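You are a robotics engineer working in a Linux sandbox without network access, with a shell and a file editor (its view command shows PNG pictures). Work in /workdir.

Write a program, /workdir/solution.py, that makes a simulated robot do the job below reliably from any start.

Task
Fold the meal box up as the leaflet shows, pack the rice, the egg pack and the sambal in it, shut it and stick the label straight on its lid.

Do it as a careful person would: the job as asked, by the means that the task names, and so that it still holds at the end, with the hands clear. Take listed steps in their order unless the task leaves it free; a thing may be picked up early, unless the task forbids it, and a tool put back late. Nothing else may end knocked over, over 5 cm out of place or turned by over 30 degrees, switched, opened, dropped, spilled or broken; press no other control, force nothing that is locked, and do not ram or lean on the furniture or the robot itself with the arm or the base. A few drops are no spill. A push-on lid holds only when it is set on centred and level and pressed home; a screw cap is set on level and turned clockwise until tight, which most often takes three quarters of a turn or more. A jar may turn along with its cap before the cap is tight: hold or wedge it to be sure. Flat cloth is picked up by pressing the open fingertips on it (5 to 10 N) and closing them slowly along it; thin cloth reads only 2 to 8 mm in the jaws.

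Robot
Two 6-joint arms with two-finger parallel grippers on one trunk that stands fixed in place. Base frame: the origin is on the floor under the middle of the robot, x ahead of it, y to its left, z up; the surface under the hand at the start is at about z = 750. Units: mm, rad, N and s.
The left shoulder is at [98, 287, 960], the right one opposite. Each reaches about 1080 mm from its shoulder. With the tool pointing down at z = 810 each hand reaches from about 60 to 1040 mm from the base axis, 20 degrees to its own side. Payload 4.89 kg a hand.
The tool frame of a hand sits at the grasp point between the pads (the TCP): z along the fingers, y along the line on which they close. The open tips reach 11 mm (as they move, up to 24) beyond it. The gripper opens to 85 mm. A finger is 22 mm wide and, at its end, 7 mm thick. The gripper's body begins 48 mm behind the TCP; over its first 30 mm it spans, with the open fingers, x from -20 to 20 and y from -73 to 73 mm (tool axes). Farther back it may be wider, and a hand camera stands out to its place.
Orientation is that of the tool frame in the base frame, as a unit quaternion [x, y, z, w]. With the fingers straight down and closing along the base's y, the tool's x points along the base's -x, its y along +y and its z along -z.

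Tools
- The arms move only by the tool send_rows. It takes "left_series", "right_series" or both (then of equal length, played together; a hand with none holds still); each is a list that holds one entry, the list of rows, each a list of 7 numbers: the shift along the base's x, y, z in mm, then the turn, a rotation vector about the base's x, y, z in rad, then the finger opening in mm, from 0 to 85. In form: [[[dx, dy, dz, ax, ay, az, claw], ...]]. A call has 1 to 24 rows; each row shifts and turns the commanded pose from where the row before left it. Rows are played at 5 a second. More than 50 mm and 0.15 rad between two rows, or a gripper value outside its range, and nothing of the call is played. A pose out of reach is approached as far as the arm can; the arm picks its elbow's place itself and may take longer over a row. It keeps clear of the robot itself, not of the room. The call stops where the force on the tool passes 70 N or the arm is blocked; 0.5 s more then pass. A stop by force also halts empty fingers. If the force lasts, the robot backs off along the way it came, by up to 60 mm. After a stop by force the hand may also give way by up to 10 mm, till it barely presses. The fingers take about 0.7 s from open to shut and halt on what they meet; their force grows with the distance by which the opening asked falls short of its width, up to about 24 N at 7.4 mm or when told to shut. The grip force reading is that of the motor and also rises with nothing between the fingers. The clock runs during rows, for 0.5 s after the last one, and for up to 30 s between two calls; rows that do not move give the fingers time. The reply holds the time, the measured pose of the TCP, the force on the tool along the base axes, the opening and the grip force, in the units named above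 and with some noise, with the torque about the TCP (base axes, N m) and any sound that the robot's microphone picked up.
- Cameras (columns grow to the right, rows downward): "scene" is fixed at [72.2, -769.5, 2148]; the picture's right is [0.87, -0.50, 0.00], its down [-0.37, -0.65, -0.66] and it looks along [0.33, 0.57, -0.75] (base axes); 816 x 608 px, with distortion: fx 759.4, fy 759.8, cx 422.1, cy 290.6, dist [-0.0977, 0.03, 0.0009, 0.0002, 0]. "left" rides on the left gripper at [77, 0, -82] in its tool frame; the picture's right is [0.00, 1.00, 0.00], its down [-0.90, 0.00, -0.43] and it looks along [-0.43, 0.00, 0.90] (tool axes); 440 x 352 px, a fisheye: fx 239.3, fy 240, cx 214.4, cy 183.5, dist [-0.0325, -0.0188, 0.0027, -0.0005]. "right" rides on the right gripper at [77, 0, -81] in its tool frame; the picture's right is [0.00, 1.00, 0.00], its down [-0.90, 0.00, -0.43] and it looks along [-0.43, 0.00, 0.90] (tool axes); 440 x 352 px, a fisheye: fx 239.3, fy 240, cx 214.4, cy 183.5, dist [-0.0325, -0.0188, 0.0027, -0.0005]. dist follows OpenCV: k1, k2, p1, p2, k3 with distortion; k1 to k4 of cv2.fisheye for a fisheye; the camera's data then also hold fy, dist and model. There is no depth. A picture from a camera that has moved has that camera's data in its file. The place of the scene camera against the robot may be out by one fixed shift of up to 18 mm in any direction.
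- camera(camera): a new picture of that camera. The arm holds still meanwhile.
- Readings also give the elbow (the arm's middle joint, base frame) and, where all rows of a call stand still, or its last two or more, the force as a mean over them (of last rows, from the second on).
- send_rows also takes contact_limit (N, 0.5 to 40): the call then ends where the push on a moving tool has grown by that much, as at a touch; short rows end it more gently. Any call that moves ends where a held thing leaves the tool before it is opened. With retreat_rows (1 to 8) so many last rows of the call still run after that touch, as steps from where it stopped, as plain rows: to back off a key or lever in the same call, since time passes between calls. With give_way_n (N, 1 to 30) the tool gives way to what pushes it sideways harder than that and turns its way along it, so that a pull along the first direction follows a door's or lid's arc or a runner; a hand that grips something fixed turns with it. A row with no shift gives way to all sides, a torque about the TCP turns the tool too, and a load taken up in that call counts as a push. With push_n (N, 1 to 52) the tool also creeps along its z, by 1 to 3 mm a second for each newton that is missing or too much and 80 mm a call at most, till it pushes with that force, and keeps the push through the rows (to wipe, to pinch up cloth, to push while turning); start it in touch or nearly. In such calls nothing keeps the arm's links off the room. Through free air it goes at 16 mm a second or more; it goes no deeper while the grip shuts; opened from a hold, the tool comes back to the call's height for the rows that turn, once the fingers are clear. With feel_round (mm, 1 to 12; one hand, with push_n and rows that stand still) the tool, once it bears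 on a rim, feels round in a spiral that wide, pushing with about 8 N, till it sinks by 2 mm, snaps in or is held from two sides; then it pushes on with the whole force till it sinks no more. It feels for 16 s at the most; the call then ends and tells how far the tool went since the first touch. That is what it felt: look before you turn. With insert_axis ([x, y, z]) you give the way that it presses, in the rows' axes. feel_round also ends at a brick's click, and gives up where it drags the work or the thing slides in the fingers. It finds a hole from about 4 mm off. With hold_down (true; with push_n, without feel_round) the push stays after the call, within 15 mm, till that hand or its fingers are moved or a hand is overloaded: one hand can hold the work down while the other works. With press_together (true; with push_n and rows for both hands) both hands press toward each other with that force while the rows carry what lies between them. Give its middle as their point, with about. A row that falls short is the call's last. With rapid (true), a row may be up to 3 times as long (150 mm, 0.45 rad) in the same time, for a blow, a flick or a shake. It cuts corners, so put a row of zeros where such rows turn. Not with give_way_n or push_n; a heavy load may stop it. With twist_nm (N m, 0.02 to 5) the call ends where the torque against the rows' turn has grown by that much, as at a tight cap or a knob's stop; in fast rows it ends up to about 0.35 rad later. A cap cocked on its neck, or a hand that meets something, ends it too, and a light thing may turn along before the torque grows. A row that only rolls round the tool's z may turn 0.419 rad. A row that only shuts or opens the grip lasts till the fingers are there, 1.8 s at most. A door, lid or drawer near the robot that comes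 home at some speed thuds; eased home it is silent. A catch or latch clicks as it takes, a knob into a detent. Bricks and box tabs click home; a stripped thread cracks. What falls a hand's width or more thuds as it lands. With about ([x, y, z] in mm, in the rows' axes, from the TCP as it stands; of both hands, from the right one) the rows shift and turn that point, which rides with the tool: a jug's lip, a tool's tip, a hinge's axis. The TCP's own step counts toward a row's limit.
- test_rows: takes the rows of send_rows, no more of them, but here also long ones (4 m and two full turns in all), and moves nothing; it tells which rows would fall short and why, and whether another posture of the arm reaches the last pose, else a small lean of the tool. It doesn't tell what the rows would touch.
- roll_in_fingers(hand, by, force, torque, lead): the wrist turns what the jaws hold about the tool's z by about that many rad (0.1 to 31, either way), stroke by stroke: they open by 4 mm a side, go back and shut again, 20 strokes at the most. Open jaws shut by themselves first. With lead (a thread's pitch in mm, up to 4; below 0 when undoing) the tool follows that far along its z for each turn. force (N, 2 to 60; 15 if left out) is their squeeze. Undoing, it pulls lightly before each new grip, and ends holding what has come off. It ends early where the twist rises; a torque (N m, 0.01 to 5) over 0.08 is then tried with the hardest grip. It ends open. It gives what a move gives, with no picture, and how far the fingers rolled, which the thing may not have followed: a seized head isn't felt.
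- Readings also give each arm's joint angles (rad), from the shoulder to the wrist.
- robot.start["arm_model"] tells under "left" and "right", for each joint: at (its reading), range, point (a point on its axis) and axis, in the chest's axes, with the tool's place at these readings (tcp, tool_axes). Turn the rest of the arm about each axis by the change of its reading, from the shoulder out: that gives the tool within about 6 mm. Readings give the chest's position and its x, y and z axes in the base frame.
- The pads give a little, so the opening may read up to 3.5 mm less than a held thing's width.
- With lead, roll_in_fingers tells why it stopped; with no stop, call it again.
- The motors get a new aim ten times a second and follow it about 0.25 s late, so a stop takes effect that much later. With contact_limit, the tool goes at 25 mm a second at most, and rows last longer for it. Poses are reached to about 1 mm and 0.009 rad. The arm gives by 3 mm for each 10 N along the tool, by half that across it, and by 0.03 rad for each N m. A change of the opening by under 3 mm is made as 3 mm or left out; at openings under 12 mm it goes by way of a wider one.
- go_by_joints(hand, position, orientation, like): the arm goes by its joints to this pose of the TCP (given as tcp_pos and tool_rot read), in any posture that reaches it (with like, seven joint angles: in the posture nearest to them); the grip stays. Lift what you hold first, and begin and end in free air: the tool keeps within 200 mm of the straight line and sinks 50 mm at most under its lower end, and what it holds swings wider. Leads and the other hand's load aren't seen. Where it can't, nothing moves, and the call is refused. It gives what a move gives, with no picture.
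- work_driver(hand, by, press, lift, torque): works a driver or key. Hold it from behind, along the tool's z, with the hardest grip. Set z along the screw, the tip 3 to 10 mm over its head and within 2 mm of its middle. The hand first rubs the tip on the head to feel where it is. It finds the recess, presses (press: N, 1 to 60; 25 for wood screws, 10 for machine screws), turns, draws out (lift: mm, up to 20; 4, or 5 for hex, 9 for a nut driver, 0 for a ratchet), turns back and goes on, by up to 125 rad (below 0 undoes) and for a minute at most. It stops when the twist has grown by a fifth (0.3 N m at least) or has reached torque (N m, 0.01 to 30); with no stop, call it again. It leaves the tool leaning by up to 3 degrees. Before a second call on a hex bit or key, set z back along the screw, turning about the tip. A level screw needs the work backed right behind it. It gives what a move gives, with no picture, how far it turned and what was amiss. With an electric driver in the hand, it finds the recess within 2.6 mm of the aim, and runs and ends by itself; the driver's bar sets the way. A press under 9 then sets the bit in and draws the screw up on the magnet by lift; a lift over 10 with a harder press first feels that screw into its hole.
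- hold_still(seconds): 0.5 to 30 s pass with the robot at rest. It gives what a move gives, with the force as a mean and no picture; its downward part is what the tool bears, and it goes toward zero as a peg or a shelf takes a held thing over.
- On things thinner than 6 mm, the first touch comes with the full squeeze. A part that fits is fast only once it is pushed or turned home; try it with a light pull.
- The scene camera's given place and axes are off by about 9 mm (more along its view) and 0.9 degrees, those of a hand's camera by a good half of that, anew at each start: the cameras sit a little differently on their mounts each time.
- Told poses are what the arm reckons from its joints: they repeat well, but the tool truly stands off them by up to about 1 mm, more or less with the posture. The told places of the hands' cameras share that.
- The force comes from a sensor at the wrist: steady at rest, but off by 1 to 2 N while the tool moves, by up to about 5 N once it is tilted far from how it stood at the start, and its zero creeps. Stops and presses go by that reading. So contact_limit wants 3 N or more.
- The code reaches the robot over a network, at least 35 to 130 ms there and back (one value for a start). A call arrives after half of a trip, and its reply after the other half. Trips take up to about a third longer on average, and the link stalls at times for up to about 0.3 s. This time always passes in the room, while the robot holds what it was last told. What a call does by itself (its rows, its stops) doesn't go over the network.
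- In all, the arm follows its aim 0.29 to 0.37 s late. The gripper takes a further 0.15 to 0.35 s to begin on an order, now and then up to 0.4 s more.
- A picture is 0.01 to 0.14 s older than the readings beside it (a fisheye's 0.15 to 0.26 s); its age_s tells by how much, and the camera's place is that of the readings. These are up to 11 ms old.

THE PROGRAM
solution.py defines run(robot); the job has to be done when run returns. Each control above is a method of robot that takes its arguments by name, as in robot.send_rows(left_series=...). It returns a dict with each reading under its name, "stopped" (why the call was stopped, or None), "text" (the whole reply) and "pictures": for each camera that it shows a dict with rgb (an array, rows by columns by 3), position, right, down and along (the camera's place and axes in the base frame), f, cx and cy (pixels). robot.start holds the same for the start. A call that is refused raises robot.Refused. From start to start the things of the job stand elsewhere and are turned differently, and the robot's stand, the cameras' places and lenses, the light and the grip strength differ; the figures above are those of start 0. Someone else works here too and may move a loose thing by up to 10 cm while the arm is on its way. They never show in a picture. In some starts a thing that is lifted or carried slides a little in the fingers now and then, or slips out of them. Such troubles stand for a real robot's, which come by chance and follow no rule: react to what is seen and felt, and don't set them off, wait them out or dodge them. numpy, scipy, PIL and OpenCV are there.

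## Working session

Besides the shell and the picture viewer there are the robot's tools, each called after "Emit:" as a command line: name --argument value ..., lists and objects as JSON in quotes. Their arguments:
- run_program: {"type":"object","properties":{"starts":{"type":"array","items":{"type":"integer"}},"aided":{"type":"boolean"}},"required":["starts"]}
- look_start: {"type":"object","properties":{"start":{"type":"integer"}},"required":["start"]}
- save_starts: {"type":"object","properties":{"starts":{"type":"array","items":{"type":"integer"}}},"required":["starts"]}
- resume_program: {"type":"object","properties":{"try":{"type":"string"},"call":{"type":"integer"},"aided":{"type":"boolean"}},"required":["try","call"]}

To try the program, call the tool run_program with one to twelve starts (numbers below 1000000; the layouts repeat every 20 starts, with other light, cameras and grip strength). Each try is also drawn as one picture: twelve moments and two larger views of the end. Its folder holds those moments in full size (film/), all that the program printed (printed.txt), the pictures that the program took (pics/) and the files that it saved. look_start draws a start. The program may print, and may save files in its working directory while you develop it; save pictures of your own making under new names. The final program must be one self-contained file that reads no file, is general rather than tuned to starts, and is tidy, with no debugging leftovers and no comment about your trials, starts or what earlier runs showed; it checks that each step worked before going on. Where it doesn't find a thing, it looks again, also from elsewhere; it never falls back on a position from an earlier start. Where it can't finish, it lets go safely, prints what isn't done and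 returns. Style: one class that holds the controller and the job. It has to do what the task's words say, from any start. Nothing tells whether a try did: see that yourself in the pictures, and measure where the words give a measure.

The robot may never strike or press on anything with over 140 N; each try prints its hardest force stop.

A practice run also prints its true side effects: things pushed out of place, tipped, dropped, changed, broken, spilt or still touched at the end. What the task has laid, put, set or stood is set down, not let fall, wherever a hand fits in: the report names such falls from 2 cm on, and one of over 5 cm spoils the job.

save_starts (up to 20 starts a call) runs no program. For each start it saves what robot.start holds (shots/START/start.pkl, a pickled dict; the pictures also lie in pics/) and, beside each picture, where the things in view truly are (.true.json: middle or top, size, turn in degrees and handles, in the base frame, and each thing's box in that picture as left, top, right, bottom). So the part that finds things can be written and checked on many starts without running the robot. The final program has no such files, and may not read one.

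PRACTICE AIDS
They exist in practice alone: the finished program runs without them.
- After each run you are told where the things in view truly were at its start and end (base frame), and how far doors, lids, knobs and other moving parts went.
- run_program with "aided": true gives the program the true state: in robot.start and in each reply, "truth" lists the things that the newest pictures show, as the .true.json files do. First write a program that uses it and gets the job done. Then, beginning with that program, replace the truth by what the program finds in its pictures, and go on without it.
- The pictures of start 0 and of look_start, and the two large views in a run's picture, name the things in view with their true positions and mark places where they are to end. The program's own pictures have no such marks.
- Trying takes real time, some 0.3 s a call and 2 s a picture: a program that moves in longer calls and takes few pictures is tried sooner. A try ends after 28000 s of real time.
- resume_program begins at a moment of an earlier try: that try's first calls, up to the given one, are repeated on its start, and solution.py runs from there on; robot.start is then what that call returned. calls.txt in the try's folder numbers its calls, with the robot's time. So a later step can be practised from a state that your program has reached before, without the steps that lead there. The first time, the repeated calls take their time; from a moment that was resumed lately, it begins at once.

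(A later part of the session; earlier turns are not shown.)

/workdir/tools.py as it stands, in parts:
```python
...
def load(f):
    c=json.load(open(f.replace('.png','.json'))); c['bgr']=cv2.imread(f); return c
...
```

```bash
cd /workdir/runs; cut -c1-170 054_start6/log.txt | grep -v "changed by as much" | sed -n 14,62p
```

```text
base held #73 t=107.9 |l [-21.5 -0. 7.4] F[-3.2 5.2 32.6] w31 |r [-147.5 -119.5 109.8] F[0.3 0.5 -0.2] w0 | B=82
landed #78 t=114.0 |r [-147.2 -21.5 -0.5] F[0.6 -1.1 5.3] w0 | 
edge #79 t=116.5 |r [-138.5 -21.1 -0.3] F[-9.8 -0.1 7.3] w0 | 
front lift #80 t=120.5 |l [-21. -0.2 7.4] F[-1.5 4.4 31.9] w31 |r [-113.8 -21.5 53. ] F[-9. -1.5 4.6] w0 | F=48
front lifted #81 t=121.8 |r [-144.4 -21.5 40.3] F[0.5 0.6 0.1] w0 | F=19
side held #84 t=129.1 |l [0.6 228.2 0.5] F[-2.6 3.4 29.4] w84 |r [-147.6 49.6 8. ] F[-0.3 -1.6 0.9] w0 | 
front held #88 t=137.8 |l [-0.2 228.1 0.5] F[-2.7 1.6 28.8] w84 |r [-16.3 49.6 28.1] F[-3.2 -1.4 15.3] w0 | F=149 Lfe=-29 Rfe=-29 box[4.5 0.1 0. ] yaw1 tilt0
front done #92 t=147.0 |l [-10.3 240.1 230.1] F[0. 0.8 -1. ] w84 |r [-9.9 -241. 229.8] F[-0.2 0.8 -0.2] w85 | Rfe=-11 Lfe=-11 box[4.5 0.1 0. ] yaw1 tilt0
side held #96 t=152.4 |l [0.3 227.7 0.8] F[-2.1 1.9 28.8] w84 | F=85
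at ear #102 t=157.2 |r [99. -139. 12.2] F[0.4 1.6 1.1] w0 | Rbe=-23
ear held #104 t=164.1 |r [34.2 -67.8 21. ] F[-0.4 1.3 1.1] w0 | Rbe=148 B=78
ear done #105 t=166.7 |r [13. -161.2 117.7] F[0.2 2.5 0.5] w0 | Rbe=84
at ear #109 t=169.8 |r [-98.4 -139.1 12.1] F[0.1 -0.4 1. ] w0 | 
ear held #111 t=176.8 |r [-34.1 -67.5 21.6] F[0.5 1.2 0.4] w0 | Rfe=151 F=78 box[1.3 0.5 1. ] yaw0 tilt0
ear done #112 t=179.3 |r [-44.3 -163.2 117.3] F[-0. 0.9 0.4] w0 | Rfe=86 box[1.3 0.5 1. ] yaw0 tilt0
tuck held #122 t=191.5 |l [-9.8 239.5 230.2] F[0.2 0.6 -1.1] w84 |r [77.9 0. 215.4] F[-0.4 0.2 -0.2] w3 | B=85
slid #125 t=197.4 |r [-10.6 -239.9 230.1] F[0.2 0.8 -0.5] w85 | box[10.3 -0.2 0. ] yaw0 tilt0
side held #129 t=201.9 |r [-0.1 -228.1 0.6] F[-3.4 2.5 26.8] w84 | B=87
at ear #135 t=206.7 |l [98.3 138.9 11.6] F[1.7 0.7 -1.4] w0 | 
ear held #137 t=214.6 |l [34.8 66.4 21. ] F[1.1 1.5 -1.4] w0 | Lbe=150 B=77
ear done #138 t=216.9 |l [14.8 156.8 92.7] F[1.3 0.3 -2.3] w0 | Lbe=87
at ear #142 t=219.0 | 
ear held #144 t=226.6 |l [81.1 86.2 104.9] F[1.8 1.6 -2.1] w0 | Rin=2 Rtop=2 Rout=6 Lout=-1 B=80 box[1.6 -3.2 21. ] yaw0 tilt9
ear done #145 t=229.2 |l [68.8 181.7 199.9] F[1.5 1.1 -1.9] w0 | Rin=0 Rtop=-0 Rout=-0 Lwing=1 tuck=-1 box[1.2 -1.9 1. ] yaw0 tilt0
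side held #151 t=240.5 |l [102.5 266.8 306.8] F[-0. 1.4 -0.2] w85 | B=84
front stood #155 t=246.7 |l [36.3 -21.7 134.4] F[-0.3 1. 0.6] w0 | lid=-1 B=75
back stood #157 t=253.4 |l [177.4 148. 232.1] F[1.1 1.5 0.5] w0 |r [0.9 -227.8 0.6] F[-4.4 3.4 28.6] w84 | 
stood #158 t=255.2 |l [231.4 238.3 224.5] F[0.3 1.2 0.2] w0 | 
     >> ['stopped in row 1 (right hand): the force on the tool passed its limit at 70 N (the readings are from after the stop); the commanded pose is now the measured one
tuck held #168 t=264.8 |l [104.1 266.1 307.8] F[-0. 1.5 0.7] w85 |r [87.7 -0.6 246.8] F[-0.4 -0.1 -0.2] w2 | tuck=-21 B=84
slid #171 t=271.8 |l [101.1 276.3 307.7] F[0.1 1.5 0.7] w85 |r [-10.2 -239.9 230.5] F[0.2 1. 0.2] w85 | box[-19.8 2.6 0. ] yaw5 tilt0
held #178 t=279.2 |l [113.6 276.9 210. ] F[0.7 1. -0.4] w0 |r [-2.3 -27.8 3.8] F[-6.9 0.6 29.2] w0 | B=81
landed #183 t=284.4 |l [114.4 276.5 80.5] F[0.3 0.9 -0.5] w0 |r [-2.2 -27.9 3.8] F[-6.3 0.6 27.2] w0 | 
edge #184 t=287.0 |l [113.6 258.6 80.6] F[0.1 0.8 -0.7] w0 | 
side lift #185 t=290.9 |l [113.9 223. 143.2] F[0.5 1.3 -0.6] w0 | 
side lifted #186 t=293.0 |l [114.3 265.5 132.6] F[0.4 0.7 -1. ] w0 | 
rolled over #190 t=298.6 |l [1.9 152.9 22.2] F[0.7 2.7 0.8] w51 |r [-2.8 -27.4 3.8] F[-4.9 0.1 26.3] w0 | Lout=0
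raised #191 t=302.9 |l [1.9 75.3 48.3] F[-0.4 -0.6 0.5] w48 | 
holder gone #193 t=305.9 |r [-34.1 -177. 154.4] F[0.4 0.7 0. ] w0 | Lbe=88
down #194 t=308.6 |l [2.3 94. 13.8] F[0.1 -0.4 0.5] w7 | Lbe=89
pressed #195 t=311.4 |l [2.3 93. 4.4] F[-0.8 8.4 45.2] w9 | 
opened #196 t=313.3 |l [1.2 94.4 11.8] F[0.1 -0.5 -0.8] w50 | Lbe=87
rolled #197 t=316.6 |l [-10.1 239.6 230.8] F[0.1 0.3 -0.9] w85 |r [-10.2 -240.7 230.4] F[0.4 1.1 -0.3] w85 | 
tuck held #205 t=323.3 |r [78.5 0.5 215.8] F[0.4 0.3 -0.1] w0 | tuck=-22 B=77
slid #208 t=330.8 |r [-9.8 -240.5 230.4] F[0.4 0.1 -0.2] w85 | box[-72.4 -7.5 0. ] yaw15 tilt0
held #215 t=337.8 |l [-2. 28.1 3.4] F[-2.6 6.3 29.3] w0 |r [0.3 -261.5 130.4] F[0. 0.2 -0.6] w0 | B=70
landed #220 t=343.8 |r [-0. -262. -0.6] F[-1.7 1.8 4.3] w0 | 
edge #221 t=346.4 |r [0.5 -254.3 -0.3] F[0. -9.6 3.1] w0 | 
side lift #222 t=350.1 |r [1. -217.5 63. ] F[-0.3 -4.9 5.2] w0 | Rin=50 Rtop=11
```

```bash
cd /workdir; cat > tp.py <<'E'
import pickle,sys,numpy as np
np.set_printoptions(precision=2,suppress=True,linewidth=200)
def tape(r): return pickle.load(open(f'/workdir/runs/{r}/tape.pkl','rb'))
if __name__=='__main__':
    T=tape(sys.argv[1])
    for i in map(int,sys.argv[2:]):
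        n,k,r=T[i]; print('#',i,n,{a:(np.round(np.sum(b[0],0)[:6],2).tolist(),len(b[0])) if 'series' in a else b for a,b in k.items()})
        if n!='camera': print('   ',' | '.join(l for l in r['text'].split('\n') if any(w in l for w in ('tcp_pos','joint','stop','short','reach','heard'))))
E
python tp.py 054_start6 137 138 139 142 143; python tp.py 054_start0 165 168 169; python - <<'E'
from tp import *
T=tape('054_start6'); print(T[139][2].keys()); print(T[139][2]['text'])
E
```

```text
# 137 hold_still {'seconds': 3}
    left_tcp_pos: [482.1, 96.3, 784.8] | left_joint angles: [0.079, 0.84, 0.0, 2.475, 4.035, 0.871, 0.948] | right_tcp_pos: [610.3, -193.0, 763.6] | right_joint angles: [0.15, 0.592, 0.0, 1.874, 2.45, 1.536, -1.95]
# 138 send_rows {'left_series': ([-65.7, 70.13, 97.16, 0.04, 0.03, -0.0], 9)}
    left_tcp_pos: [419.9, 163.9, 857.4] | left_joint angles: [-0.148, 0.412, 0.0, 2.782, 3.695, 0.777, 0.663] | left hand out of reach, approached as far as the arm can: row 8 (row 8: the arm would meet the robot's body; short by 4.0 mm and 0.0 rad) | right_tcp_pos: [610.3, -193.0, 763.6] | right_joint angles: [0.15, 0.592, 0.0, 1.874, 2.45, 1.538, -1.95] | left joints allow a turn about the tool's z of: [3.665, 0.0]
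# 139 send_rows {'left_series': ([-88.79, -79.9, 9.69, 0.53, -0.06, 0.0], 4)}
    left_tcp_pos: [420.1, 163.9, 857.4] | left_joint angles: [-0.147, 0.41, 0.0, 2.782, 3.693, 0.778, 0.663] | left hand out of reach, approached as far as the arm can: row 1 (row 1: the arm would meet the robot's body; short by 30.0 mm and 0.14 rad) | right_tcp_pos: [610.3, -193.0, 763.5] | right_joint angles: [0.15, 0.592, 0.0, 1.874, 2.45, 1.538, -1.95] | left joints allow a turn about the tool's z of: [3.665, 0.0]
# 142 send_rows {'left_series': ([2.5, -4.33, -110.0, 0.0, 0.0, 0.0], 3)}
    left_tcp_pos: [420.1, 163.9, 857.4] | left_joint angles: [-0.147, 0.412, 0.0, 2.782, 3.693, 0.778, 0.663] | left hand out of reach, approached as far as the arm can: row 1 (row 1: the arm would meet the robot's body; short by 40.0 mm and 0.0 rad) | right_tcp_pos: [610.3, -193.0, 763.5] | right_joint angles: [0.15, 0.592, 0.0, 1.874, 2.45, 1.538, -1.95] | left joints allow a turn about the tool's z of: [3.665, 0.0]
# 143 send_rows {'left_series': ([98.02, -23.59, 9.25, -0.31, 0.33, -0.03], 13)}
    left_tcp_pos: [517.2, 140.1, 866.8] | left_joint angles: [-0.143, 0.456, 0.0, 2.429, 3.129, 0.536, 0.801] | right_tcp_pos: [611.3, -193.3, 763.4] | right_joint angles: [0.15, 0.595, 0.0, 1.869, 2.443, 1.539, -1.946] | left joints allow a turn about the tool's z of: [3.84, -2.269]
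# 165 camera {'camera': 'left'}
# 168 camera {'camera': 'left'}
# 169 camera {'camera': 'right'}
dict_keys(['stopped', 'text', 'clock', 'left_tcp_pos', 'left_tool_rot', 'left_force', 'left_wrist_torque', 'left_gripper_width', 'left_gripper_force', 'left_joint angles', 'left_elbow', 'left hand out of reach, approached as far as the arm can', 'right_tcp_pos', 'right_tool_rot', 'right_force', 'right_still pressing with', 'right_wrist_torque', 'right_gripper_width', 'right_gripper_force', 'right_joint angles', 'right_elbow', "left joints allow a turn about the tool's z of", 'chest position', 'chest axes', 'truth', 'pictures'])
clock: 217.9
left_tcp_pos: [420.1, 163.9, 857.4]
left_tool_rot: [-0.265, 0.859, -0.42, 0.125]
left_force: [0.9, 1.1, -2.1]
left_wrist_torque: [-0.29, 0.0, -0.12]
left_gripper_width: 0.0
left_gripper_force: 29.0
left_joint angles: [-0.147, 0.41, 0.0, 2.782, 3.693, 0.778, 0.663]
left_elbow: [229.2, 438.0, 1350.0]
left hand out of reach, approached as far as the arm can: row 1 (row 1: the arm would meet the robot's body; short by 30.0 mm and 0.14 rad)
right_tcp_pos: [610.3, -193.0, 763.5]
right_tool_rot: [0.867, -0.498, -0.016, -0.008]
right_force: [-3.8, -0.1, 26.7]
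right_still pressing with: 28
right_wrist_torque: [-0.46, 0.25, -0.03]
right_gripper_width: 84.0
right_gripper_force: 14.5
right_joint angles: [0.15, 0.592, 0.0, 1.874, 2.45, 1.538, -1.95]
right_elbow: [294.0, -377.9, 1313.0]
left joints allow a turn about the tool's z of: [3.665, 0.0]
chest position: [-0.6, 0.3, 960.0]
chest axes: [[1.0, 0.0, 0.0006], [0.0, 1.0, -0.0002], [-0.0006, 0.0002, 1.0]]
```

```bash
cd /workdir; python - <<'E'
from tp import *
import re
for n in (0,1,3,6,7,9,11,13,14,16,18,19):
    T=tape(f'054_start{n}'); tags=[(int(m[2]),m[1]) for l in open(f'runs/054_start{n}/log.txt') if (m:=re.match(r'(.*?) #(\d+) t=',l))]
    tag=lambda i:next((t for k,t in tags if k>=i),'')
    mx={}; c=0
    for i,(nm,k,r) in enumerate(T):
        if 'left_joint angles' not in r: continue
        for h in('left','right'):
            q=r[h+'_joint angles']
            if q[3]>mx.get(h,(0,))[0]: mx[h]=(q[3],tag(i))
        for key,v in r.items():
            if ('reach' in key or 'short' in key) and c<3: c+=1; h=key.split()[0]; print('   ',n,i,tag(i),h,v[:110],np.array(r[h+'_joint angles']))
    print(n,mx)
E
```

```text
    0 145 at ear left row 3 (row 3: the arm would meet the robot's body; short by 18.0 mm and 0.0 rad) [-0.38  0.2   0.    2.79  3.1   0.99 -0.43]
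0 {'left': (2.786, 'at ear'), 'right': (2.445, 'at ear')}
1 {'left': (2.548, 'at ear'), 'right': (2.684, 'at ear')}
    3 235 at rice left row 8 (row 8: joint 6 at its end (1 is at the shoulder); short by 11.0 mm and 0.157 rad) [-0.16  0.35  0.    1.56  1.72  1.45 -3.06]
    3 243 placed left row 6 (row 6: joint 6 at its end (1 is at the shoulder); short by 12.0 mm and 0.14 rad) [ 0.04  0.44  0.    1.6   1.94  1.81 -3.06]
    3 251 at egg pack left row 3 (row 3: joint 6 at its end (1 is at the shoulder); short by 12.0 mm and 0.017 rad) [ 0.08  0.55  0.    1.24  1.29  1.52 -3.06]
3 {'left': (2.241, 'at ear'), 'right': (2.325, 'at ear')}
    6 138 ear done left row 8 (row 8: the arm would meet the robot's body; short by 4.0 mm and 0.0 rad) [-0.15  0.41  0.    2.78  3.69  0.78  0.66]
    6 139 at ear left row 1 (row 1: the arm would meet the robot's body; short by 30.0 mm and 0.14 rad) [-0.15  0.41  0.    2.78  3.69  0.78  0.66]
    6 142 at ear left row 1 (row 1: the arm would meet the robot's body; short by 40.0 mm and 0.0 rad) [-0.15  0.41  0.    2.78  3.69  0.78  0.66]
6 {'left': (2.782, 'ear done'), 'right': (2.779, 'scooped')}
7 {'left': (2.552, 'rolled over'), 'right': (2.644, 'scooped')}
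9 {'left': (2.499, 'at rice'), 'right': (2.44, 'scooped')}
11 {'left': (2.517, 'at sambal'), 'right': (2.677, 'at ear')}
13 {'left': (2.681, 'at ear'), 'right': (2.513, 'side held')}
14 {'left': (2.517, 'at ear'), 'right': (2.546, 'at ear')}
16 {'left': (2.288, 'at ear'), 'right': (2.625, 'at ear')}
18 {'left': (2.388, 'at ear'), 'right': (2.473, 'at ear')}
19 {'left': (2.585, 'base held'), 'right': (2.67, 'scooped')}
```

```bash
cd /workdir; python - <<'E'
from tp import *
T=tape('054_start3')
for i in range(222,244):
    n,k,r=T[i]
    if 'left_joint angles' in r: print(i,np.array(r['left_joint angles']),np.array(r['left_tcp_pos']), np.round(np.sum(k['left_series'][0],0)[:6],2) if 'left_series' in k else '')
E
for n in 7 11 13 19; do echo == $n; grep -v "changed by as much" runs/054_start$n/log.txt | grep -E "^(front lift |side lift |ear done|rolled |gripped|placed|packed|wing done|tuck done|lid shut|peeled|labelled|slid|blank)" | sed -E 's/\|[lr] \[[^]]*\] F\[[^]]*\] w[0-9]+ //g' | cut -c1-200; done
```

```text
224 [ 0.24  0.63  0.    1.78  2.49  1.43 -0.86] [629.6 106.1 777.8] 
225 [ 0.24  0.63  0.    1.78  2.49  1.43 -0.86] [629.7 106.  777.8] 
226 [ 0.24  0.63  0.    1.79  2.5   1.43 -0.86] [629.8 106.  777.9] 
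227 [ 0.24  0.61  0.    1.79  2.48  1.42 -0.86] [628.4 105.7 787.5] [ 0.  0. 22.  0.  0.  0.]
228 [-0.02  0.33  0.    1.77  2.14  1.41 -1.12] [647.  257.1 927.3] [ 17.82 151.93 140.     0.     0.     0.  ]
229 [-0.02  0.33  0.    1.77  2.14  1.41 -1.12] [646.7 257.2 927.5] 
230 [-0.02  0.33  0.    1.77  2.14  1.41 -1.12] [646.  257.3 927.9] 
231 [-0.02  0.33  0.    1.77  2.14  1.41 -1.12] [647.1 257.2 927.1] 
232 [-0.13  0.4   0.    1.48  1.76  1.33 -2.02] [691.  308.  990.1] [44.32 50.44 63.18 -0.1  -0.05 -0.78]
235 [-0.16  0.35  0.    1.56  1.72  1.45 -3.06] [647.9 351.1 976.2] [-129.54  136.93  -42.68   -0.1    -0.38   -2.99]
238 [-0.04  0.44  0.    1.71  2.05  1.73 -2.89] [647.2 345.  883.7] [ -1.24  -6.38 -92.99   0.31  -0.06   0.  ]
241 [-0.04  0.54  0.    1.77  2.21  1.73 -2.89] [647.4 345.9 813.3] [  0.   0. -70.   0.   0.   0.]
242 [-0.04  0.54  0.    1.77  2.21  1.73 -2.89] [647.4 345.9 813.3] [0. 0. 0. 0. 0. 0.]
243 [ 0.04  0.44  0.    1.6   1.94  1.81 -3.06] [663.4 320.2 924. ] [ 105.23 -145.76  113.      0.37    0.22   -1.67]
== 7
slid #67 t=103.6 | tuck=2 box[-4. 0.8 0. ] yaw0 tilt0
front lift #81 t=123.0 | F=48
ear done #107 t=168.6 | Rbe=86
ear done #114 t=182.3 | Rfe=87 box[2.2 0. 1. ] yaw0 tilt0
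slid #128 t=202.4 | box[8.1 -0. 0. ] yaw0 tilt0
ear done #141 t=222.4 | Lbe=87
ear done #148 t=235.2 | Lfe=86 box[2.2 -0.1 1. ] yaw0 tilt0
slid #176 t=281.1 | box[-2.4 -1.4 0. ] yaw-0 tilt0
side lift #190 t=300.5 | Lin=49 Ltop=12
rolled over #195 t=307.1 | Lin=137 Ltop=8 Lout=8
rolled #202 t=324.7 | box[2.4 1.4 0. ] yaw-0 tilt0
slid #213 t=339.6 | box[6.3 -0.9 0. ] yaw-0 tilt0
side lift #227 t=359.0 | Rin=48 Rtop=15
rolled over #232 t=365.5 | Rin=137 Rtop=8 Rout=8
rolled #239 t=382.4 | tuck=-1 box[3.3 -1.4 0. ] yaw-1 tilt0
gripped #249 t=391.2 | rice[40.2 406.1 18. ] y174 t0
placed #253 t=396.8 | rice[15.4 51.9 21. ] y180 t22
packed #255 t=401.6 | rice[15.4 51.9 13. ] y180 t0
gripped #266 t=415.3 | egg [23.6 339.7 18. ] y177 t0 samb[22.5 240.7 17. ] y174 t0
placed #270 t=420.7 | egg [22.6 339.6 18. ] y177 t0
packed #272 t=425.5 | 
gripped #283 t=435.0 | samb[22.1 242.7 18. ] y174 t0
placed #287 t=440.0 | samb[-28.7 -9.7 13. ] y179 t0
packed #289 t=444.6 | rice[16. 54. 13.] y178 t0 samb[-28.7 -9.7 12. ] y179 t0
wing done #306 t=474.6 | Lwing=86 box[0. 0. 1.] yaw1 tilt0
wing done #324 t=506.2 | Rwing=86 box[-1. -0.2 1. ] yaw-1 tilt0
tuck done #331 t=517.8 | tuck=40 lid=2 B=90 box[25.5 -0.1 0. ] yaw1 tilt0 samb[-8.5 -8.8 12. ] y180 t0
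lid shut #346 t=539.8 | samb[-33. -8.9 12. ] y179 t0
peeled #362 t=559.0 | labe[49. -398.6 157. ] y-68 t93
labelled #387 t=610.3 | Lin=94 box[-1.3 -4.3 0. ] yaw-1 tilt0 rice[12.3 50.9 13. ] y177 t0 samb[-29.3 -12.3 12. ] y177 t0 labe[1.6 -26.1 74. ] y-94 t2
== 11
blank pushed #33 t=38.5 | box[-22.2 -15.5 0. ] yaw11 tilt0
blank turned #36 t=40.4 | 
blank pushed #42 t=49.6 | box[-22.1 -16.3 0. ] yaw11 tilt0
blank turned #45 t=51.8 | 
slid #85 t=124.4 | box[-5.3 -0.6 0. ] yaw-0 tilt0
front lift #99 t=143.5 | F=48
ear done #125 t=190.8 | Rbe=84
ear done #132 t=203.5 | Rfe=88 box[2.9 -0.8 1. ] yaw1 tilt0
slid #146 t=222.8 | box[-3.9 -0.7 0. ] yaw-0 tilt0
ear done #159 t=242.1 | Lbe=86
ear done #167 t=257.5 | box[37.1 -8.7 0. ] yaw-8 tilt0
side lift #197 t=302.6 | 
rolled over #202 t=308.9 | 
rolled #209 t=327.5 | 
slid #220 t=343.9 | box[17. -2. 0.] yaw0 tilt0 rice[33. 321. 18.] y50 t0 egg [-31. 377. 18.] y50 t0 samb[-92. 428. 17.] y50 t0
side lift #234 t=362.8 | Rin=50 Rtop=11
rolled over #239 t=369.1 | Rin=136 Rtop=9 Rout=8
rolled #246 t=387.0 | 
gripped #256 t=396.4 | rice[16. 328. 18.] y50 t0
placed #260 t=402.4 | rice[15. 51. 22.] y0 t22
packed #262 t=406.6 | rice[15. 54. 13.] y0 t0
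gripped #273 t=416.8 | egg [-50. 383. 18.] y50 t0
placed #277 t=422.8 | egg [19. -50. 23.] y0 t22
packed #279 t=427.1 | egg [19. -52. 13.] y0 t0
gripped #290 t=436.4 | samb[-112. 434. 18.] y50 t0
placed #294 t=442.1 | egg [20. -53. 13.] y1 t0 samb[-30. -11. 13.] y0 t0
packed #296 t=446.5 | samb[-30. -11. 12.] y1 t0
wing done #313 t=475.3 | Lwing=83 Rtop=92 egg [20. -53. 13.] y1 t0
wing done #331 t=505.6 | Rwing=86 egg [20. -53. 13.] y1 t0
tuck done #338 t=517.1 | tuck=44 lid=1 box[3. -2. 0.] yaw0 tilt0 rice[18. 52. 13.] y0 t0 egg [23. -55. 13.] y1 t0 samb[-26. -13. 12.] y1 t0
lid shut #353 t=538.5 | 
peeled #369 t=557.4 | labe[88. -377. 159.] y-84 t93
labelled #394 t=606.0 | lid=92 tuck=87 B=90 rice[15. 55. 13.] y0 t0 egg [20. -52. 13.] y1 t0 samb[-29. -10. 12.] y1 t0 labe[5. -22. 74.] y-92 t2
== 13
slid #66 t=97.1 | tuck=1 box[-3.1 0.6 0. ] yaw0 tilt0
front lift #80 t=114.4 | F=47
ear done #105 t=157.8 | Rbe=84
ear done #112 t=170.4 | Rfe=86 box[1.4 0.3 1. ] yaw0 tilt0
slid #125 t=190.2 | box[23.1 0.9 0. ] yaw-0 tilt0
ear done #138 t=208.7 | Lbe=85
ear done #145 t=222.7 | Lfe=90 box[2.8 1. 1. ] yaw-1 tilt0
slid #171 t=262.7 | box[-8.1 -0.4 0. ] yaw-0 tilt0
side lift #185 t=280.8 | Lin=50 Ltop=12
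rolled over #190 t=287.1 | Lin=138 Ltop=8 Lout=8
rolled #197 t=305.0 | Ltop=32 Lin=74 Lout=51 Lbe=85 Rin=1 tuck=1 box[-41. 19.2 0. ] yaw-8 tilt0
slid #208 t=316.9 | Rtop=1 box[-4.1 0.6 0. ] yaw0 tilt0
side lift #222 t=335.1 | Rin=48 Rtop=15
rolled over #227 t=341.3 | Rin=136 Rtop=9 Rout=8
rolled #234 t=359.3 | Rfe=86 Rtop=34 Rout=51 Rin=72 F=82 Rbe=84 box[-38.8 -42.3 59. ] yaw4 tilt74
slid #245 t=372.4 | box[-53. -24. 59.] yaw-2 tilt74
gripped #255 t=378.8 | box[0. 0. 59.] yaw0 tilt74
placed #259 t=385.1 | Lout=48 Lfe=89 Ltop=31 Lin=72 Rout=62 box[53.8 -78.2 60. ] yaw3 tilt82 rice[12.3 49.5 22. ] y-1 t22 labe[144.6 -272.1 77. ] y-114 t0
packed #261 t=389.2 | Rin=71 box[53.8 -78.2 60. ] yaw3 tilt82 rice[12.2 52.5 10. ] y-2 t0
gripped #272 t=398.8 | box[0. 0. 60.] yaw0 tilt82 egg [150.6 432.4 18. ] y-93 t0
placed #276 t=404.7 | F=92 Rfe=89 Lfe=90 Rout=64 B=89 Rbe=87 Lbe=86 box[9.7 -18.2 61. ] yaw0 tilt89 egg [1.4 -37. 133. ] y7 t30 labe[88.3 -212.6 75. ] y-118 t0
packed #278 t=408.2 | Rout=62 box[14.6 -21.3 61. ] yaw2 tilt90 egg [-176.9 6.1 10. ] y-177 t0
gripped #289 t=417.9 | box[-1.3 13.1 61. ] yaw-1 tilt89 samb[231.4 440.5 18. ] y-94 t0
placed #293 t=424.5 | F=92 Rbe=86 Rfe=88 box[0. 0. 61.] yaw0 tilt89 samb[-28.4 -12. 20. ] y-1 t1
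packed #295 t=429.4 | F=87 Rfe=86 box[0. 1. 61.] yaw0 tilt89 samb[-28.4 -12. 9. ] y-1 t0
wing done #312 t=457.4 | box[0. 0. 61.] yaw0 tilt89
wing done #330 t=488.0 | Rout=49 Rbe=85 box[-13.4 73.5 61. ] yaw-21 tilt88 samb[-62.6 11.2 10. ] y50 t0
tuck done #337 t=498.4 | box[0. 0. 61.] yaw0 tilt88
lid shut #351 t=518.9 | box[-9.5 -0.1 61. ] yaw8 tilt86
peeled #367 t=537.4 | F=87 box[0. 0. 61.] yaw-0 tilt86 labe[148.3 -280.9 160. ] y-105 t93
labelled #395 t=583.4 | Lfe=89 Rout=43 Lout=49 Rin=70 Rbe=84 box[66.9 17.3 58. ] yaw12 tilt72 labe[65.2 -8.6 113. ] y-78 t16
== 19
slid #66 t=101.1 | tuck=1 box[-6.1 0.1 0. ] yaw0 tilt0
front lift #80 t=118.5 | 
ear done #105 t=163.0 | Rbe=86
ear done #112 t=175.1 | 
slid #125 t=194.9 | tuck=-1 box[14.5 -1.5 0. ] yaw-0 tilt0
ear done #138 t=212.8 | Lbe=86
ear done #145 t=226.6 | 
side lift #174 t=271.8 | Lin=49 Ltop=12
rolled over #179 t=277.8 | Lin=137 Ltop=8 Lout=7
rolled #186 t=295.1 | box[-1.2 0.8 0. ] yaw-0 tilt0
slid #197 t=307.9 | tuck=-1 box[7. 0. 0.] yaw0 tilt0
side lift #211 t=326.3 | Rin=51 Rtop=10
rolled over #216 t=332.4 | Rin=138 Rtop=8 Rout=7
rolled #223 t=350.2 | 
gripped #233 t=357.0 | 
placed #237 t=363.4 | rice[14. 50. 22.] y-180 t22
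packed #239 t=367.5 | rice[14. 52. 13.] y-179 t0
gripped #250 t=377.3 | 
placed #254 t=383.9 | egg [19. -51. 22.] y-180 t22
packed #256 t=388.1 | egg [19. -53. 13.] y-180 t0
gripped #267 t=397.4 | samb[30. 300. 18.] y96 t0
placed #271 t=403.8 | egg [20. -54. 13.] y-178 t0 samb[-30. -12. 13.] y-180 t0
packed #273 t=408.0 | rice[14. 54. 13.] y179 t0 samb[-29. -11. 12.] y-180 t0
wing done #290 t=436.0 | Lwing=87 box[-1. 0. 0.] yaw1 tilt0 rice[13. 54. 13.] y180 t0 egg [20. -54. 13.] y-178 t0 samb[-30. -12. 12.] y-179 t0
wing done #308 t=467.1 | Rwing=86 rice[14.9 53.7 13. ] y179 t0 samb[-30.2 -11.5 12. ] y-180 t0
tuck done #315 t=477.9 | tuck=45 lid=-1 box[3. -1.1 0. ] yaw0 tilt0 rice[16.9 51.7 13. ] y179 t0 egg [23. -55.4 13. ] y-179 t0 samb[-27.2 -12.5 12. ] y-180 t0
lid shut #330 t=497.7 | 
peeled #346 t=515.7 | labe[5.6 -425.2 158. ] y-89 t93
labelled #371 t=561.0 | lid=59 tuck=64 box[-12.7 -40.8 0. ] yaw-1 tilt0 rice[3.2 12.9 13. ] y178 t0 egg [8.3 -95.2 13. ] y-179 t0 samb[-40.9 -51.3 12. ] y-181 t0 labe[-0.1 -63. 103. ] y-92 t30
```

```bash
cd /workdir/runs; f(){ grep -v "changed by as much" 054_start$1/log.txt | awk -v a=$2 -v b=$3 '{if (match($0,/#[0-9]+/)) n=substr($0,RSTART+1,RLENGTH-1)+0; if (n>=a && n<=b) print}' | cut -c1-${4:-210}; }; echo 9; f 9 175 220; echo 13; f 13 160 197; echo 11; f 11 150 167; echo 7; f 7 255 270
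```

```text
9
raised #175 t=285.8 |l [0.3 75.6 44.7] F[-0.6 1.2 1.6] w48 |r [-0.6 -29.5 4.7] F[-1.8 -5.2 27.7] w0 | Lin=126 Ltop=7 Lout=89 Lfe=89 B=64 Lbe=-14 box[2.9 -1.3 1. ] yaw-1 tilt0
holder gone #177 t=289.4 |r [-33.2 -178.7 154.4] F[-0.6 0.2 -0.5] w0 | Lin=126 Lout=88 B=62 box[2.8 -2.3 1. ] yaw-1 tilt0
down #178 t=292.0 |l [1.1 95.7 12.5] F[-0.9 1.8 5.3] w10 | Lout=90 Lin=122 Ltop=57 Lbe=-9 B=60 box[5.1 0.5 1. ] yaw-1 tilt0
     >> ['heard: click, click', 'stopped in row 5 (left hand): the held thing left the tool; the commanded pose is now the measured one']
pressed #179 t=293.6 |l [1.3 95.8 8.5] F[-3.9 0.3 5.8] w10 | Lin=91 Ltop=89 box[6.1 0.4 1. ] yaw-1 tilt0
opened #180 t=294.8 |l [1. 95.3 32.4] F[-1.5 0.5 0. ] w50 | Ltop=88 Lbe=-13 F=87 box[8.2 1.2 1. ] yaw-1 tilt1
rolled #181 t=298.1 |l [-10.7 240.1 230.5] F[-0.3 -0.1 0.6] w85 |r [-10. -240.2 230.5] F[-0.6 -0. 0. ] w85 | box[8.2 1.2 1. ] yaw-1 tilt1
tuck held #189 t=305.5 |r [77.3 -0.1 215. ] F[-0. -0.1 0.1] w0 | box[0. 0. 1.] yaw0 tilt1
slid #192 t=312.6 |r [-10.6 -240.1 230.5] F[-0.7 -0.4 0. ] w85 | box[63. -37. 1.] yaw5 tilt1
held #199 t=319.2 |l [-3.9 28.3 3.8] F[-7.6 3.4 27.3] w0 |r [-1.1 -262.5 130.1] F[0.2 -0.1 -0.1] w0 | Lbe=-8 box[0. 0. 0.] yaw-1 tilt0
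landed #204 t=324.9 |r [-1.1 -262.5 0.4] F[-1.7 -1.7 4.3] w0 | 
edge #205 t=327.4 |r [-0.4 -254.3 0.4] F[1.7 -11.8 3.5] w0 | 
side lift #206 t=331.1 |r [-0.5 -215.4 62.8] F[-1.3 -3. 1.6] w0 | Rin=49 Rtop=15
side lifted #207 t=332.3 |l [-4. 28.1 4. ] F[-3.9 2.6 26.8] w0 |r [-1.4 -257. 52. ] F[-0. -0.1 -0.2] w0 | Rin=20 Rtop=2
rolled over #211 t=337.4 |l [-4.9 28.2 4. ] F[-4.3 2.4 28.5] w0 |r [1.1 -153.3 19.9] F[-1.9 -2.4 1.7] w50 | Rin=134 Rtop=11 Rout=7 labe[-76.4 -389.6 75. ] y-107 t0
raised #212 t=342.3 |r [1.3 -75.2 51. ] F[-1.4 -0.4 9.3] w50 | Rin=115 Rtop=12 Rout=90 Rfe=90 Rbe=90
holder gone #214 t=345.0 |l [-36.6 178.3 152.3] F[-0.3 0.5 0.6] w0 |r [1.8 -75.2 49.9] F[-1.3 -1.4 7.8] w50 | Rin=113 Rtop=15 B=61
down #215 t=347.7 |r [4.4 -84.9 42.1] F[-5.1 16.2 56. ] w44 | Rin=111 Rtop=23 box[2.5 -7.2 0. ] yaw0 tilt0
pressed #216 t=350.4 |r [4.3 -85.4 41.7] F[-1.1 16.3 45. ] w43 | Rin=110 Rtop=25 box[2.5 -7.2 0. ] yaw0 tilt0
opened #217 t=352.1 |r [1.6 -93.6 48.1] F[0.1 2.8 10.2] w52 | Rin=107 Rtop=23 box[0. -14. 1.] yaw0 tilt0
rolled #218 t=355.4 |l [-9.2 240.4 230.1] F[-0.5 -0.1 0.3] w85 |r [-10.7 -241.2 225.1] F[-1. -0.2 -0.2] w85 | Rin=70 Rtop=10 Rout=50 Rbe=84 Rfe=88 box[-5.8 2.4 1. ] yaw0 tilt1
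13
tuck held #168 t=256.3 |l [-10.7 239.3 229.5] F[1. -0.9 0.6] w85 |r [77.9 0.3 215.4] F[0. -0.3 0.6] w3 | B=85 F=85
slid #171 t=262.7 |r [-9.7 -239.6 229.5] F[-0. 0.2 0.1] w85 | box[-8.1 -0.4 0. ] yaw-0 tilt0
held #178 t=269.4 |l [-0.3 261. 129.7] F[-0.4 0.2 -0.2] w0 |r [-3. -28. 4.1] F[-5.8 -5. 29.1] w0 | B=83
landed #183 t=274.8 |l [-1. 261.3 -0.3] F[-2.6 1. 5.3] w0 | 
edge #184 t=277.2 |l [-0.7 254.6 -0.5] F[-0.6 11.6 1.5] w0 | 
side lift #185 t=280.8 |l [-0.5 218.1 63.1] F[-0.8 4.8 5.5] w0 | Lin=50 Ltop=12
side lifted #186 t=282.0 |l [-0.6 258.2 51.7] F[-0.3 0.2 0.2] w0 | Lin=20 Ltop=-1
rolled over #190 t=287.1 |l [-0.2 153.2 19.3] F[0.8 -0.4 3.4] w50 | Lin=138 Ltop=8 Lout=8
raised #191 t=291.9 |l [-0.4 76.4 45.8] F[-0.2 1.4 1.5] w48 | Lin=123 Ltop=7 Lout=90 Lbe=90
holder gone #193 t=294.6 |l [0.1 76.2 45. ] F[-1. 0. -0.2] w48 |r [-33.2 -177.9 154.4] F[-1. 0.4 0. ] w0 | Lin=126 Lout=88 box[0.3 -2. 1. ] yaw-0 tilt0
down #194 t=297.4 |l [0.8 96.6 15.4] F[-3.6 4. 11.2] w9 | Lout=90 Lin=121 Ltop=59 box[0.8 1.2 0. ] yaw-0 tilt0
pressed #195 t=300.1 |l [1.2 95.8 11.9] F[-8.3 2.9 42.4] w9 | Lin=118 Ltop=62
opened #196 t=301.7 |l [-0.7 95.5 17.8] F[-0.6 -0.7 -0.6] w50 | Lout=89 Lin=108 Ltop=46 box[-0.4 8.1 0. ] yaw-1 tilt0
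rolled #197 t=305.0 |l [-9.7 240.4 230. ] F[0.7 -0.9 -0.2] w85 |r [-9.8 -240.5 230.6] F[-0.5 0.7 0.2] w85 | Ltop=32 Lin=74 Lout=51 Lbe=85 Rin=1 tuck=1 box[-41. 19.2 0. ] yaw-8 tilt0
11
side held #150 t=227.9 |r [0.2 -228.8 -0.2] F[-2.8 -0.9 27.2] w86 | B=82
at ear #156 t=232.6 |l [100. 138.9 11.4] F[0.7 0.3 1.7] w0 | 
ear held #158 t=239.6 |l [35.8 67.1 20.3] F[-0. 1.2 2. ] w0 | Lbe=150 B=77
ear done #159 t=242.1 |l [13.8 161.7 116.5] F[0.5 0.4 1.4] w0 | Lbe=86
     >> ['stopped in row 3 (left hand): the force on the tool passed its limit at 70 N (the readings are from after the stop); the commanded pose is now the measured one']
at ear #163 t=246.0 |l [-96.2 144.2 50.1] F[-1.4 2.1 3.7] w0 |r [0.7 -229.3 2.6] F[-2.5 0.2 11.1] w81 | box[1.2 -0.8 1. ] yaw-0 tilt0
     >> ['stopped in row 3 (right hand): the held thing left the tool; the commanded pose is now the measured one']
ear held #166 t=254.9 |l [-35.5 68.9 23.8] F[-0.1 -0.1 1.1] w0 |r [1.1 -229.5 3. ] F[-0.2 -0.4 6.5] w80 | Lfe=2 F=88 box[37.1 -8.7 0. ] yaw-8 tilt0
ear done #167 t=257.5 |l [-45.5 164.7 120.2] F[0.3 0.1 0.8] w0 | box[37.1 -8.7 0. ] yaw-8 tilt0
7
packed #255 t=401.6 |l [-39.9 0.3 190.2] F[-0.2 0.3 0.5] w85 | rice[15.4 51.9 13. ] y180 t0
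at egg pack #265 t=409.3 |l [30.8 322.3 19.8] F[0.1 2. 5.5] w70 | egg [26.9 338.4 18. ] y163 t0
gripped #266 t=415.3 |l [32.2 321.7 13.6] F[0.6 0.6 4.8] w29 | egg [23.6 339.7 18. ] y177 t0 samb[22.5 240.7 17. ] y174 t0
placed #270 t=420.7 |l [20.9 -50.6 16.7] F[-0. -0.3 1.7] w17 | egg [22.6 339.6 18. ] y177 t0
```

```bash
cd /workdir/runs; for n in 0 1 3 7 9 11 13 14 19; do echo "== $n"; grep -E "^(down|pressed|holder gone)|click" 054_start$n/log.txt | sed -E 's/ t=[0-9.]+//; s/stopped in row ([0-9]+).*/row \1/; s/labe\[.*//' | cut -c1-170; done;  f(){ grep -v "changed by as much" 054_start$1/log.txt | awk -v a=$2 -v b=$3 '{if (match($0,/#[0-9]+/)) n=substr($0,RSTART+1,RLENGTH-1)+0; if (n>=a && n<=b) print}' | cut -c1-${4:-210}; }; f 9 110 140
```

```text
== 0
holder gone #186 |r [-33.7 -177.9 153.9] F[0.4 0.2 0.2] w0 | 
down #187 |l [0.6 95.2 11.4] F[0.4 -1.1 0.2] w9 | Lfe=74 F=76 box[-5. -1.1 1. ] yaw2 tilt0
pressed #188 |l [0.7 94.9 4.8] F[-2.7 0.3 45.7] w7 | F=84 box[-11. -2.2 0. ] yaw3 tilt0
holder gone #212 |l [-33.4 176.8 155.8] F[-0. -0.9 0.3] w0 |r [0.2 -75.9 45.8] F[-0.3 -0.2 0.3] w48 | Rin=125 Rout=89 Rfe=89
down #213 |r [0.8 -95.2 13.8] F[0.3 -0.1 6. ] w9 | Rout=90 Rin=121 Rtop=58
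     >> ['heard: click, click']
pressed #214 |r [1.4 -95.3 8.4] F[-7.5 -6.4 43.2] w10 | Rin=93 Rtop=88 F=88
== 1
holder gone #182 |l [0.3 75.4 44.8] F[-0.3 0.7 1.1] w47 |r [-33.4 -177.7 155.4] F[-0.4 0.1 0.2] w0 | Lin=126 Lout=89 box[-0.6 -2.2 1. ] yaw-0 tilt0
down #183 |l [1.1 95.6 13.1] F[-0.9 2.7 6.1] w9 | Lout=90 Lin=120 Ltop=60
     >> ['heard: click, click']
pressed #184 |l [1.3 95. 8. ] F[-4.5 2.8 43.8] w10 | Lin=88 Ltop=92 F=88 B=88 box[-1. -0.2 1. ] yaw-0 tilt1
holder gone #208 |l [-34.4 177.7 154.5] F[-0.1 -0.2 -0.2] w0 | 
down #209 |r [0.4 -93.5 14.5] F[1. 0.9 8.1] w9 | Rin=120 Rtop=60
     >> ['heard: click, click']
pressed #210 |r [0.6 -93.8 7.9] F[-6.2 -3.1 42.8] w9 | Rin=88 Rtop=92 F=89 B=89 Ltop=91 box[0.8 1.2 1. ] yaw-0 tilt1
== 3
holder gone #202 |l [-0. 76.1 44.6] F[-0.4 0.9 0.2] w47 |r [-33.1 -178.4 152.9] F[0.7 0.7 0. ] w0 | Lin=127 Lout=88 box[-0.1 -3.2 1. ] yaw0 tilt0
down #203 |l [1.2 93.9 16.4] F[0.1 -4.6 11.2] w9 | Lout=90 Lin=121 Ltop=59 box[0.6 -1.9 1. ] yaw0 tilt0
     >> ['heard: click, click']
pressed #204 |l [1.1 94.5 8.1] F[-6.1 -2.3 45.7] w10 | Lin=89 Ltop=92 F=88 box[0.3 -1. 2. ] yaw0 tilt1
holder gone #228 |l [-33.6 177.5 153.6] F[-0.3 0.2 -0.4] w0 | Rin=126 Rout=88 box[0.3 2.2 1. ] yaw0 tilt0
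down #229 |r [0.4 -95.2 17.1] F[-1.8 -1.9 14. ] w9 | Rin=121 Rout=90 Rtop=58
     >> ['heard: click, click']
pressed #230 |r [1. -94.1 8. ] F[-3.2 -8. 44.7] w9 | Rin=91 Rtop=89 F=89 Ltop=91 box[1.6 1.6 1. ] yaw0 tilt0
== 7
holder gone #198 |r [-33.1 -177.3 155.1] F[1.2 0.9 -0.5] w0 | 
down #199 |l [1.1 95.7 14.7] F[-0.5 2.7 9.4] w10 | Lin=122 Ltop=57 lid=0 box[-0.4 2.2 0. ] yaw-0 tilt0
     >> ['heard: click, click', 'row 5
pressed #200 |l [0.4 95.7 8.7] F[-2.4 1.2 5.6] w10 | Lin=93 Ltop=87 F=88 B=87
holder gone #235 |l [-33.8 177.9 154.6] F[0.4 -0.2 1.7] w0 |r [-0.6 -75.9 45.2] F[0.9 1.5 0.5] w48 | Rin=125 Rout=89 B=88 box[0.8 1.2 0. ] yaw-0 tilt0
down #236 |r [-0. -96. 14.2] F[0.5 -0.7 8.9] w10 | Rout=90 Rin=121 Rtop=58
     >> ['heard: click, click', 'row 5
pressed #237 |r [-0.8 -96.3 8.3] F[-0.1 1.3 4.6] w10 | Rin=90 Rtop=90 F=89 B=89
== 9
holder gone #177 |r [-33.2 -178.7 154.4] F[-0.6 0.2 -0.5] w0 | Lin=126 Lout=88 B=62 box[2.8 -2.3 1. ] yaw-1 tilt0
down #178 |l [1.1 95.7 12.5] F[-0.9 1.8 5.3] w10 | Lout=90 Lin=122 Ltop=57 Lbe=-9 B=60 box[5.1 0.5 1. ] yaw-1 tilt0
     >> ['heard: click, click', 'row 5
pressed #179 |l [1.3 95.8 8.5] F[-3.9 0.3 5.8] w10 | Lin=91 Ltop=89 box[6.1 0.4 1. ] yaw-1 tilt0
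holder gone #214 |l [-36.6 178.3 152.3] F[-0.3 0.5 0.6] w0 |r [1.8 -75.2 49.9] F[-1.3 -1.4 7.8] w50 | Rin=113 Rtop=15 B=61
down #215 |r [4.4 -84.9 42.1] F[-5.1 16.2 56. ] w44 | Rin=111 Rtop=23 box[2.5 -7.2 0. ] yaw0 tilt0
pressed #216 |r [4.3 -85.4 41.7] F[-1.1 16.3 45. ] w43 | Rin=110 Rtop=25 box[2.5 -7.2 0. ] yaw0 tilt0
== 11
holder gone #205 |r [-34.6 -177.6 154.7] F[-0.8 -0.7 0.6] w0 | 
down #206 |l [1.1 95.1 11.5] F[-0.7 1.4 0.8] w9 | Lbe=87
pressed #207 |l [1.6 93.2 4.7] F[-8.7 -1.5 44.1] w9 | Lbe=92
holder gone #242 |l [-35.2 177.2 154. ] F[-0.4 0.5 -0.2] w0 |r [-0.1 -75.6 45.5] F[-0.7 -0.8 0.9] w48 | Rin=123
down #243 |r [0.8 -96.5 15.8] F[-1.6 -4.1 11.5] w10 | Rin=122 Rtop=57 box[0. -2. 0.] yaw0 tilt0 rice[16. 326. 18.] y50 t0 egg [-49. 381. 18.] y50 t0 samb[-111. 432. 17.] 
     >> ['heard: click, click']
pressed #244 |r [0.8 -95.6 7.5] F[-5.7 -4.9 44.8] w9 | Rin=88 Rtop=92 F=88 B=88
== 13
holder gone #193 |l [0.1 76.2 45. ] F[-1. 0. -0.2] w48 |r [-33.2 -177.9 154.4] F[-1. 0.4 0. ] w0 | Lin=126 Lout=88 box[0.3 -2. 1. ] yaw-0 tilt0
down #194 |l [0.8 96.6 15.4] F[-3.6 4. 11.2] w9 | Lout=90 Lin=121 Ltop=59 box[0.8 1.2 0. ] yaw-0 tilt0
pressed #195 |l [1.2 95.8 11.9] F[-8.3 2.9 42.4] w9 | Lin=118 Ltop=62
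holder gone #230 |l [-37.2 174.9 154.8] F[-1.3 -0.5 -0.2] w0 |r [1.5 -75.3 45.5] F[-2.1 -0.2 0.6] w48 | Rin=125 Rout=88 box[-0.2 2. 1. ] yaw0 tilt0
down #231 |r [1.3 -94.9 14.1] F[-1.8 -2. 6.7] w9 | Rout=90 Rin=120 Rtop=60 Lin=73
pressed #232 |r [1.7 -94.2 10.7] F[-8. -6.7 46.5] w9 | Rin=112 Rtop=68
== 14
holder gone #182 |r [-33. -178.1 154.4] F[-0.5 -0.3 -0.5] w0 | Lin=126 box[0. -2. 1.] yaw0 tilt0
down #183 |l [1. 95.8 14.4] F[0.4 1.7 6. ] w10 | Lout=90 Lin=121 Ltop=59 B=86
     >> ['heard: click, click', 'row 5
pressed #184 |l [0.7 96. 9.1] F[-1.8 1. 4.2] w10 | Lin=90 Ltop=90 F=88 B=88
holder gone #208 |l [-32.6 177.4 154.7] F[-0.7 0.3 0.6] w0 | 
down #209 |r [0.6 -95.1 14.3] F[-0.6 -0.2 8.5] w9 | Rin=120 Rtop=60
     >> ['heard: click, click']
pressed #210 |r [0.8 -95.1 7.5] F[-3.6 -3.5 44.9] w10 | Rin=88 Rtop=93 F=89 B=89 box[-1. 0. 1.] yaw0 tilt1
== 19
holder gone #182 |r [-33.6 -178.5 154.9] F[-0.9 0.5 -0.5] w0 | Lin=126 Lout=88
down #183 |l [0.8 95.9 13.2] F[0.3 0.1 5.2] w9 | Lout=90 Lin=121 Ltop=59
     >> ['heard: click, click']
pressed #184 |l [1.1 95.7 7.9] F[-8.1 4. 44.7] w9 | Lin=87 Ltop=94 B=88
holder gone #219 |l [-32.8 177.7 154.3] F[-0.2 -0.4 -1.1] w0 | Rin=125 Rout=89
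down #220 |r [0.7 -94.2 17.7] F[-2.3 0. 15.7] w9 | Rin=121 Rout=90 Rtop=58
     >> ['heard: click, click']
pressed #221 |r [0.8 -94.3 8.2] F[-8.4 -4.3 43.9] w9 | Rin=91 Rtop=89 B=89 box[0. 1. 1.] yaw0 tilt1
at ear #111 t=169.2 |r [-98.7 -139.3 12.1] F[-2. 0.7 0.5] w0 | 
ear held #113 t=176.1 |l [2.4 227.1 -0.4] F[-4.3 1.9 27.7] w86 |r [-34.1 -67. 21.4] F[-0.9 -0.8 0.6] w0 | Rfe=155 F=76 box[3. -0.3 1. ] yaw1 tilt0
ear done #114 t=178.6 |r [-44.6 -163.3 117.2] F[-1.7 0.5 0.3] w0 | Rfe=88 box[3. -0.3 1. ] yaw1 tilt0
     >> ['stopped in row 2 (left hand): the held thing left the tool; the commanded pose is now the measured one']
side held #121 t=189.9 |l [-10.9 240.1 230.4] F[-0.3 0.1 0.5] w84 |r [-0.1 -227.5 0.3] F[-3.5 -0.5 26.2] w86 | 
at ear #127 t=194.6 |l [99.3 140. 11.6] F[0.6 4.2 3.2] w0 | Lbe=-42
ear held #129 t=201.5 |l [34.7 66.7 21.1] F[0.4 0.9 1.6] w0 | Lbe=-20 B=82
ear done #130 t=204.8 |l [13. 161.3 117.6] F[-0. 0.6 1.2] w0 |r [-0.1 -227.7 0.7] F[-3.5 -0.6 29.2] w85 | 
at ear #134 t=210.6 |l [-98.6 138.7 11.3] F[-1.2 0.7 1.1] w0 | 
ear held #136 t=218.0 |l [-34.1 67.1 20.1] F[0.9 1. 1.5] w0 |r [-0.1 -227.7 -0. ] F[-4.3 -0.1 27.7] w87 | Lfe=153 box[3. -0.4 1. ] yaw-1 tilt0
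ear done #137 t=221.2 |l [-44.2 162.8 116.3] F[-0.5 0.7 1.1] w0 |r [0.3 -228. 0.9] F[-3.3 -0.4 29.3] w85 | Lfe=88 box[3. -0.4 1. ] yaw-1 tilt0
     >> ['stopped in row 2 (right hand): the held thing left the tool; the commanded pose is now the measured one']
```

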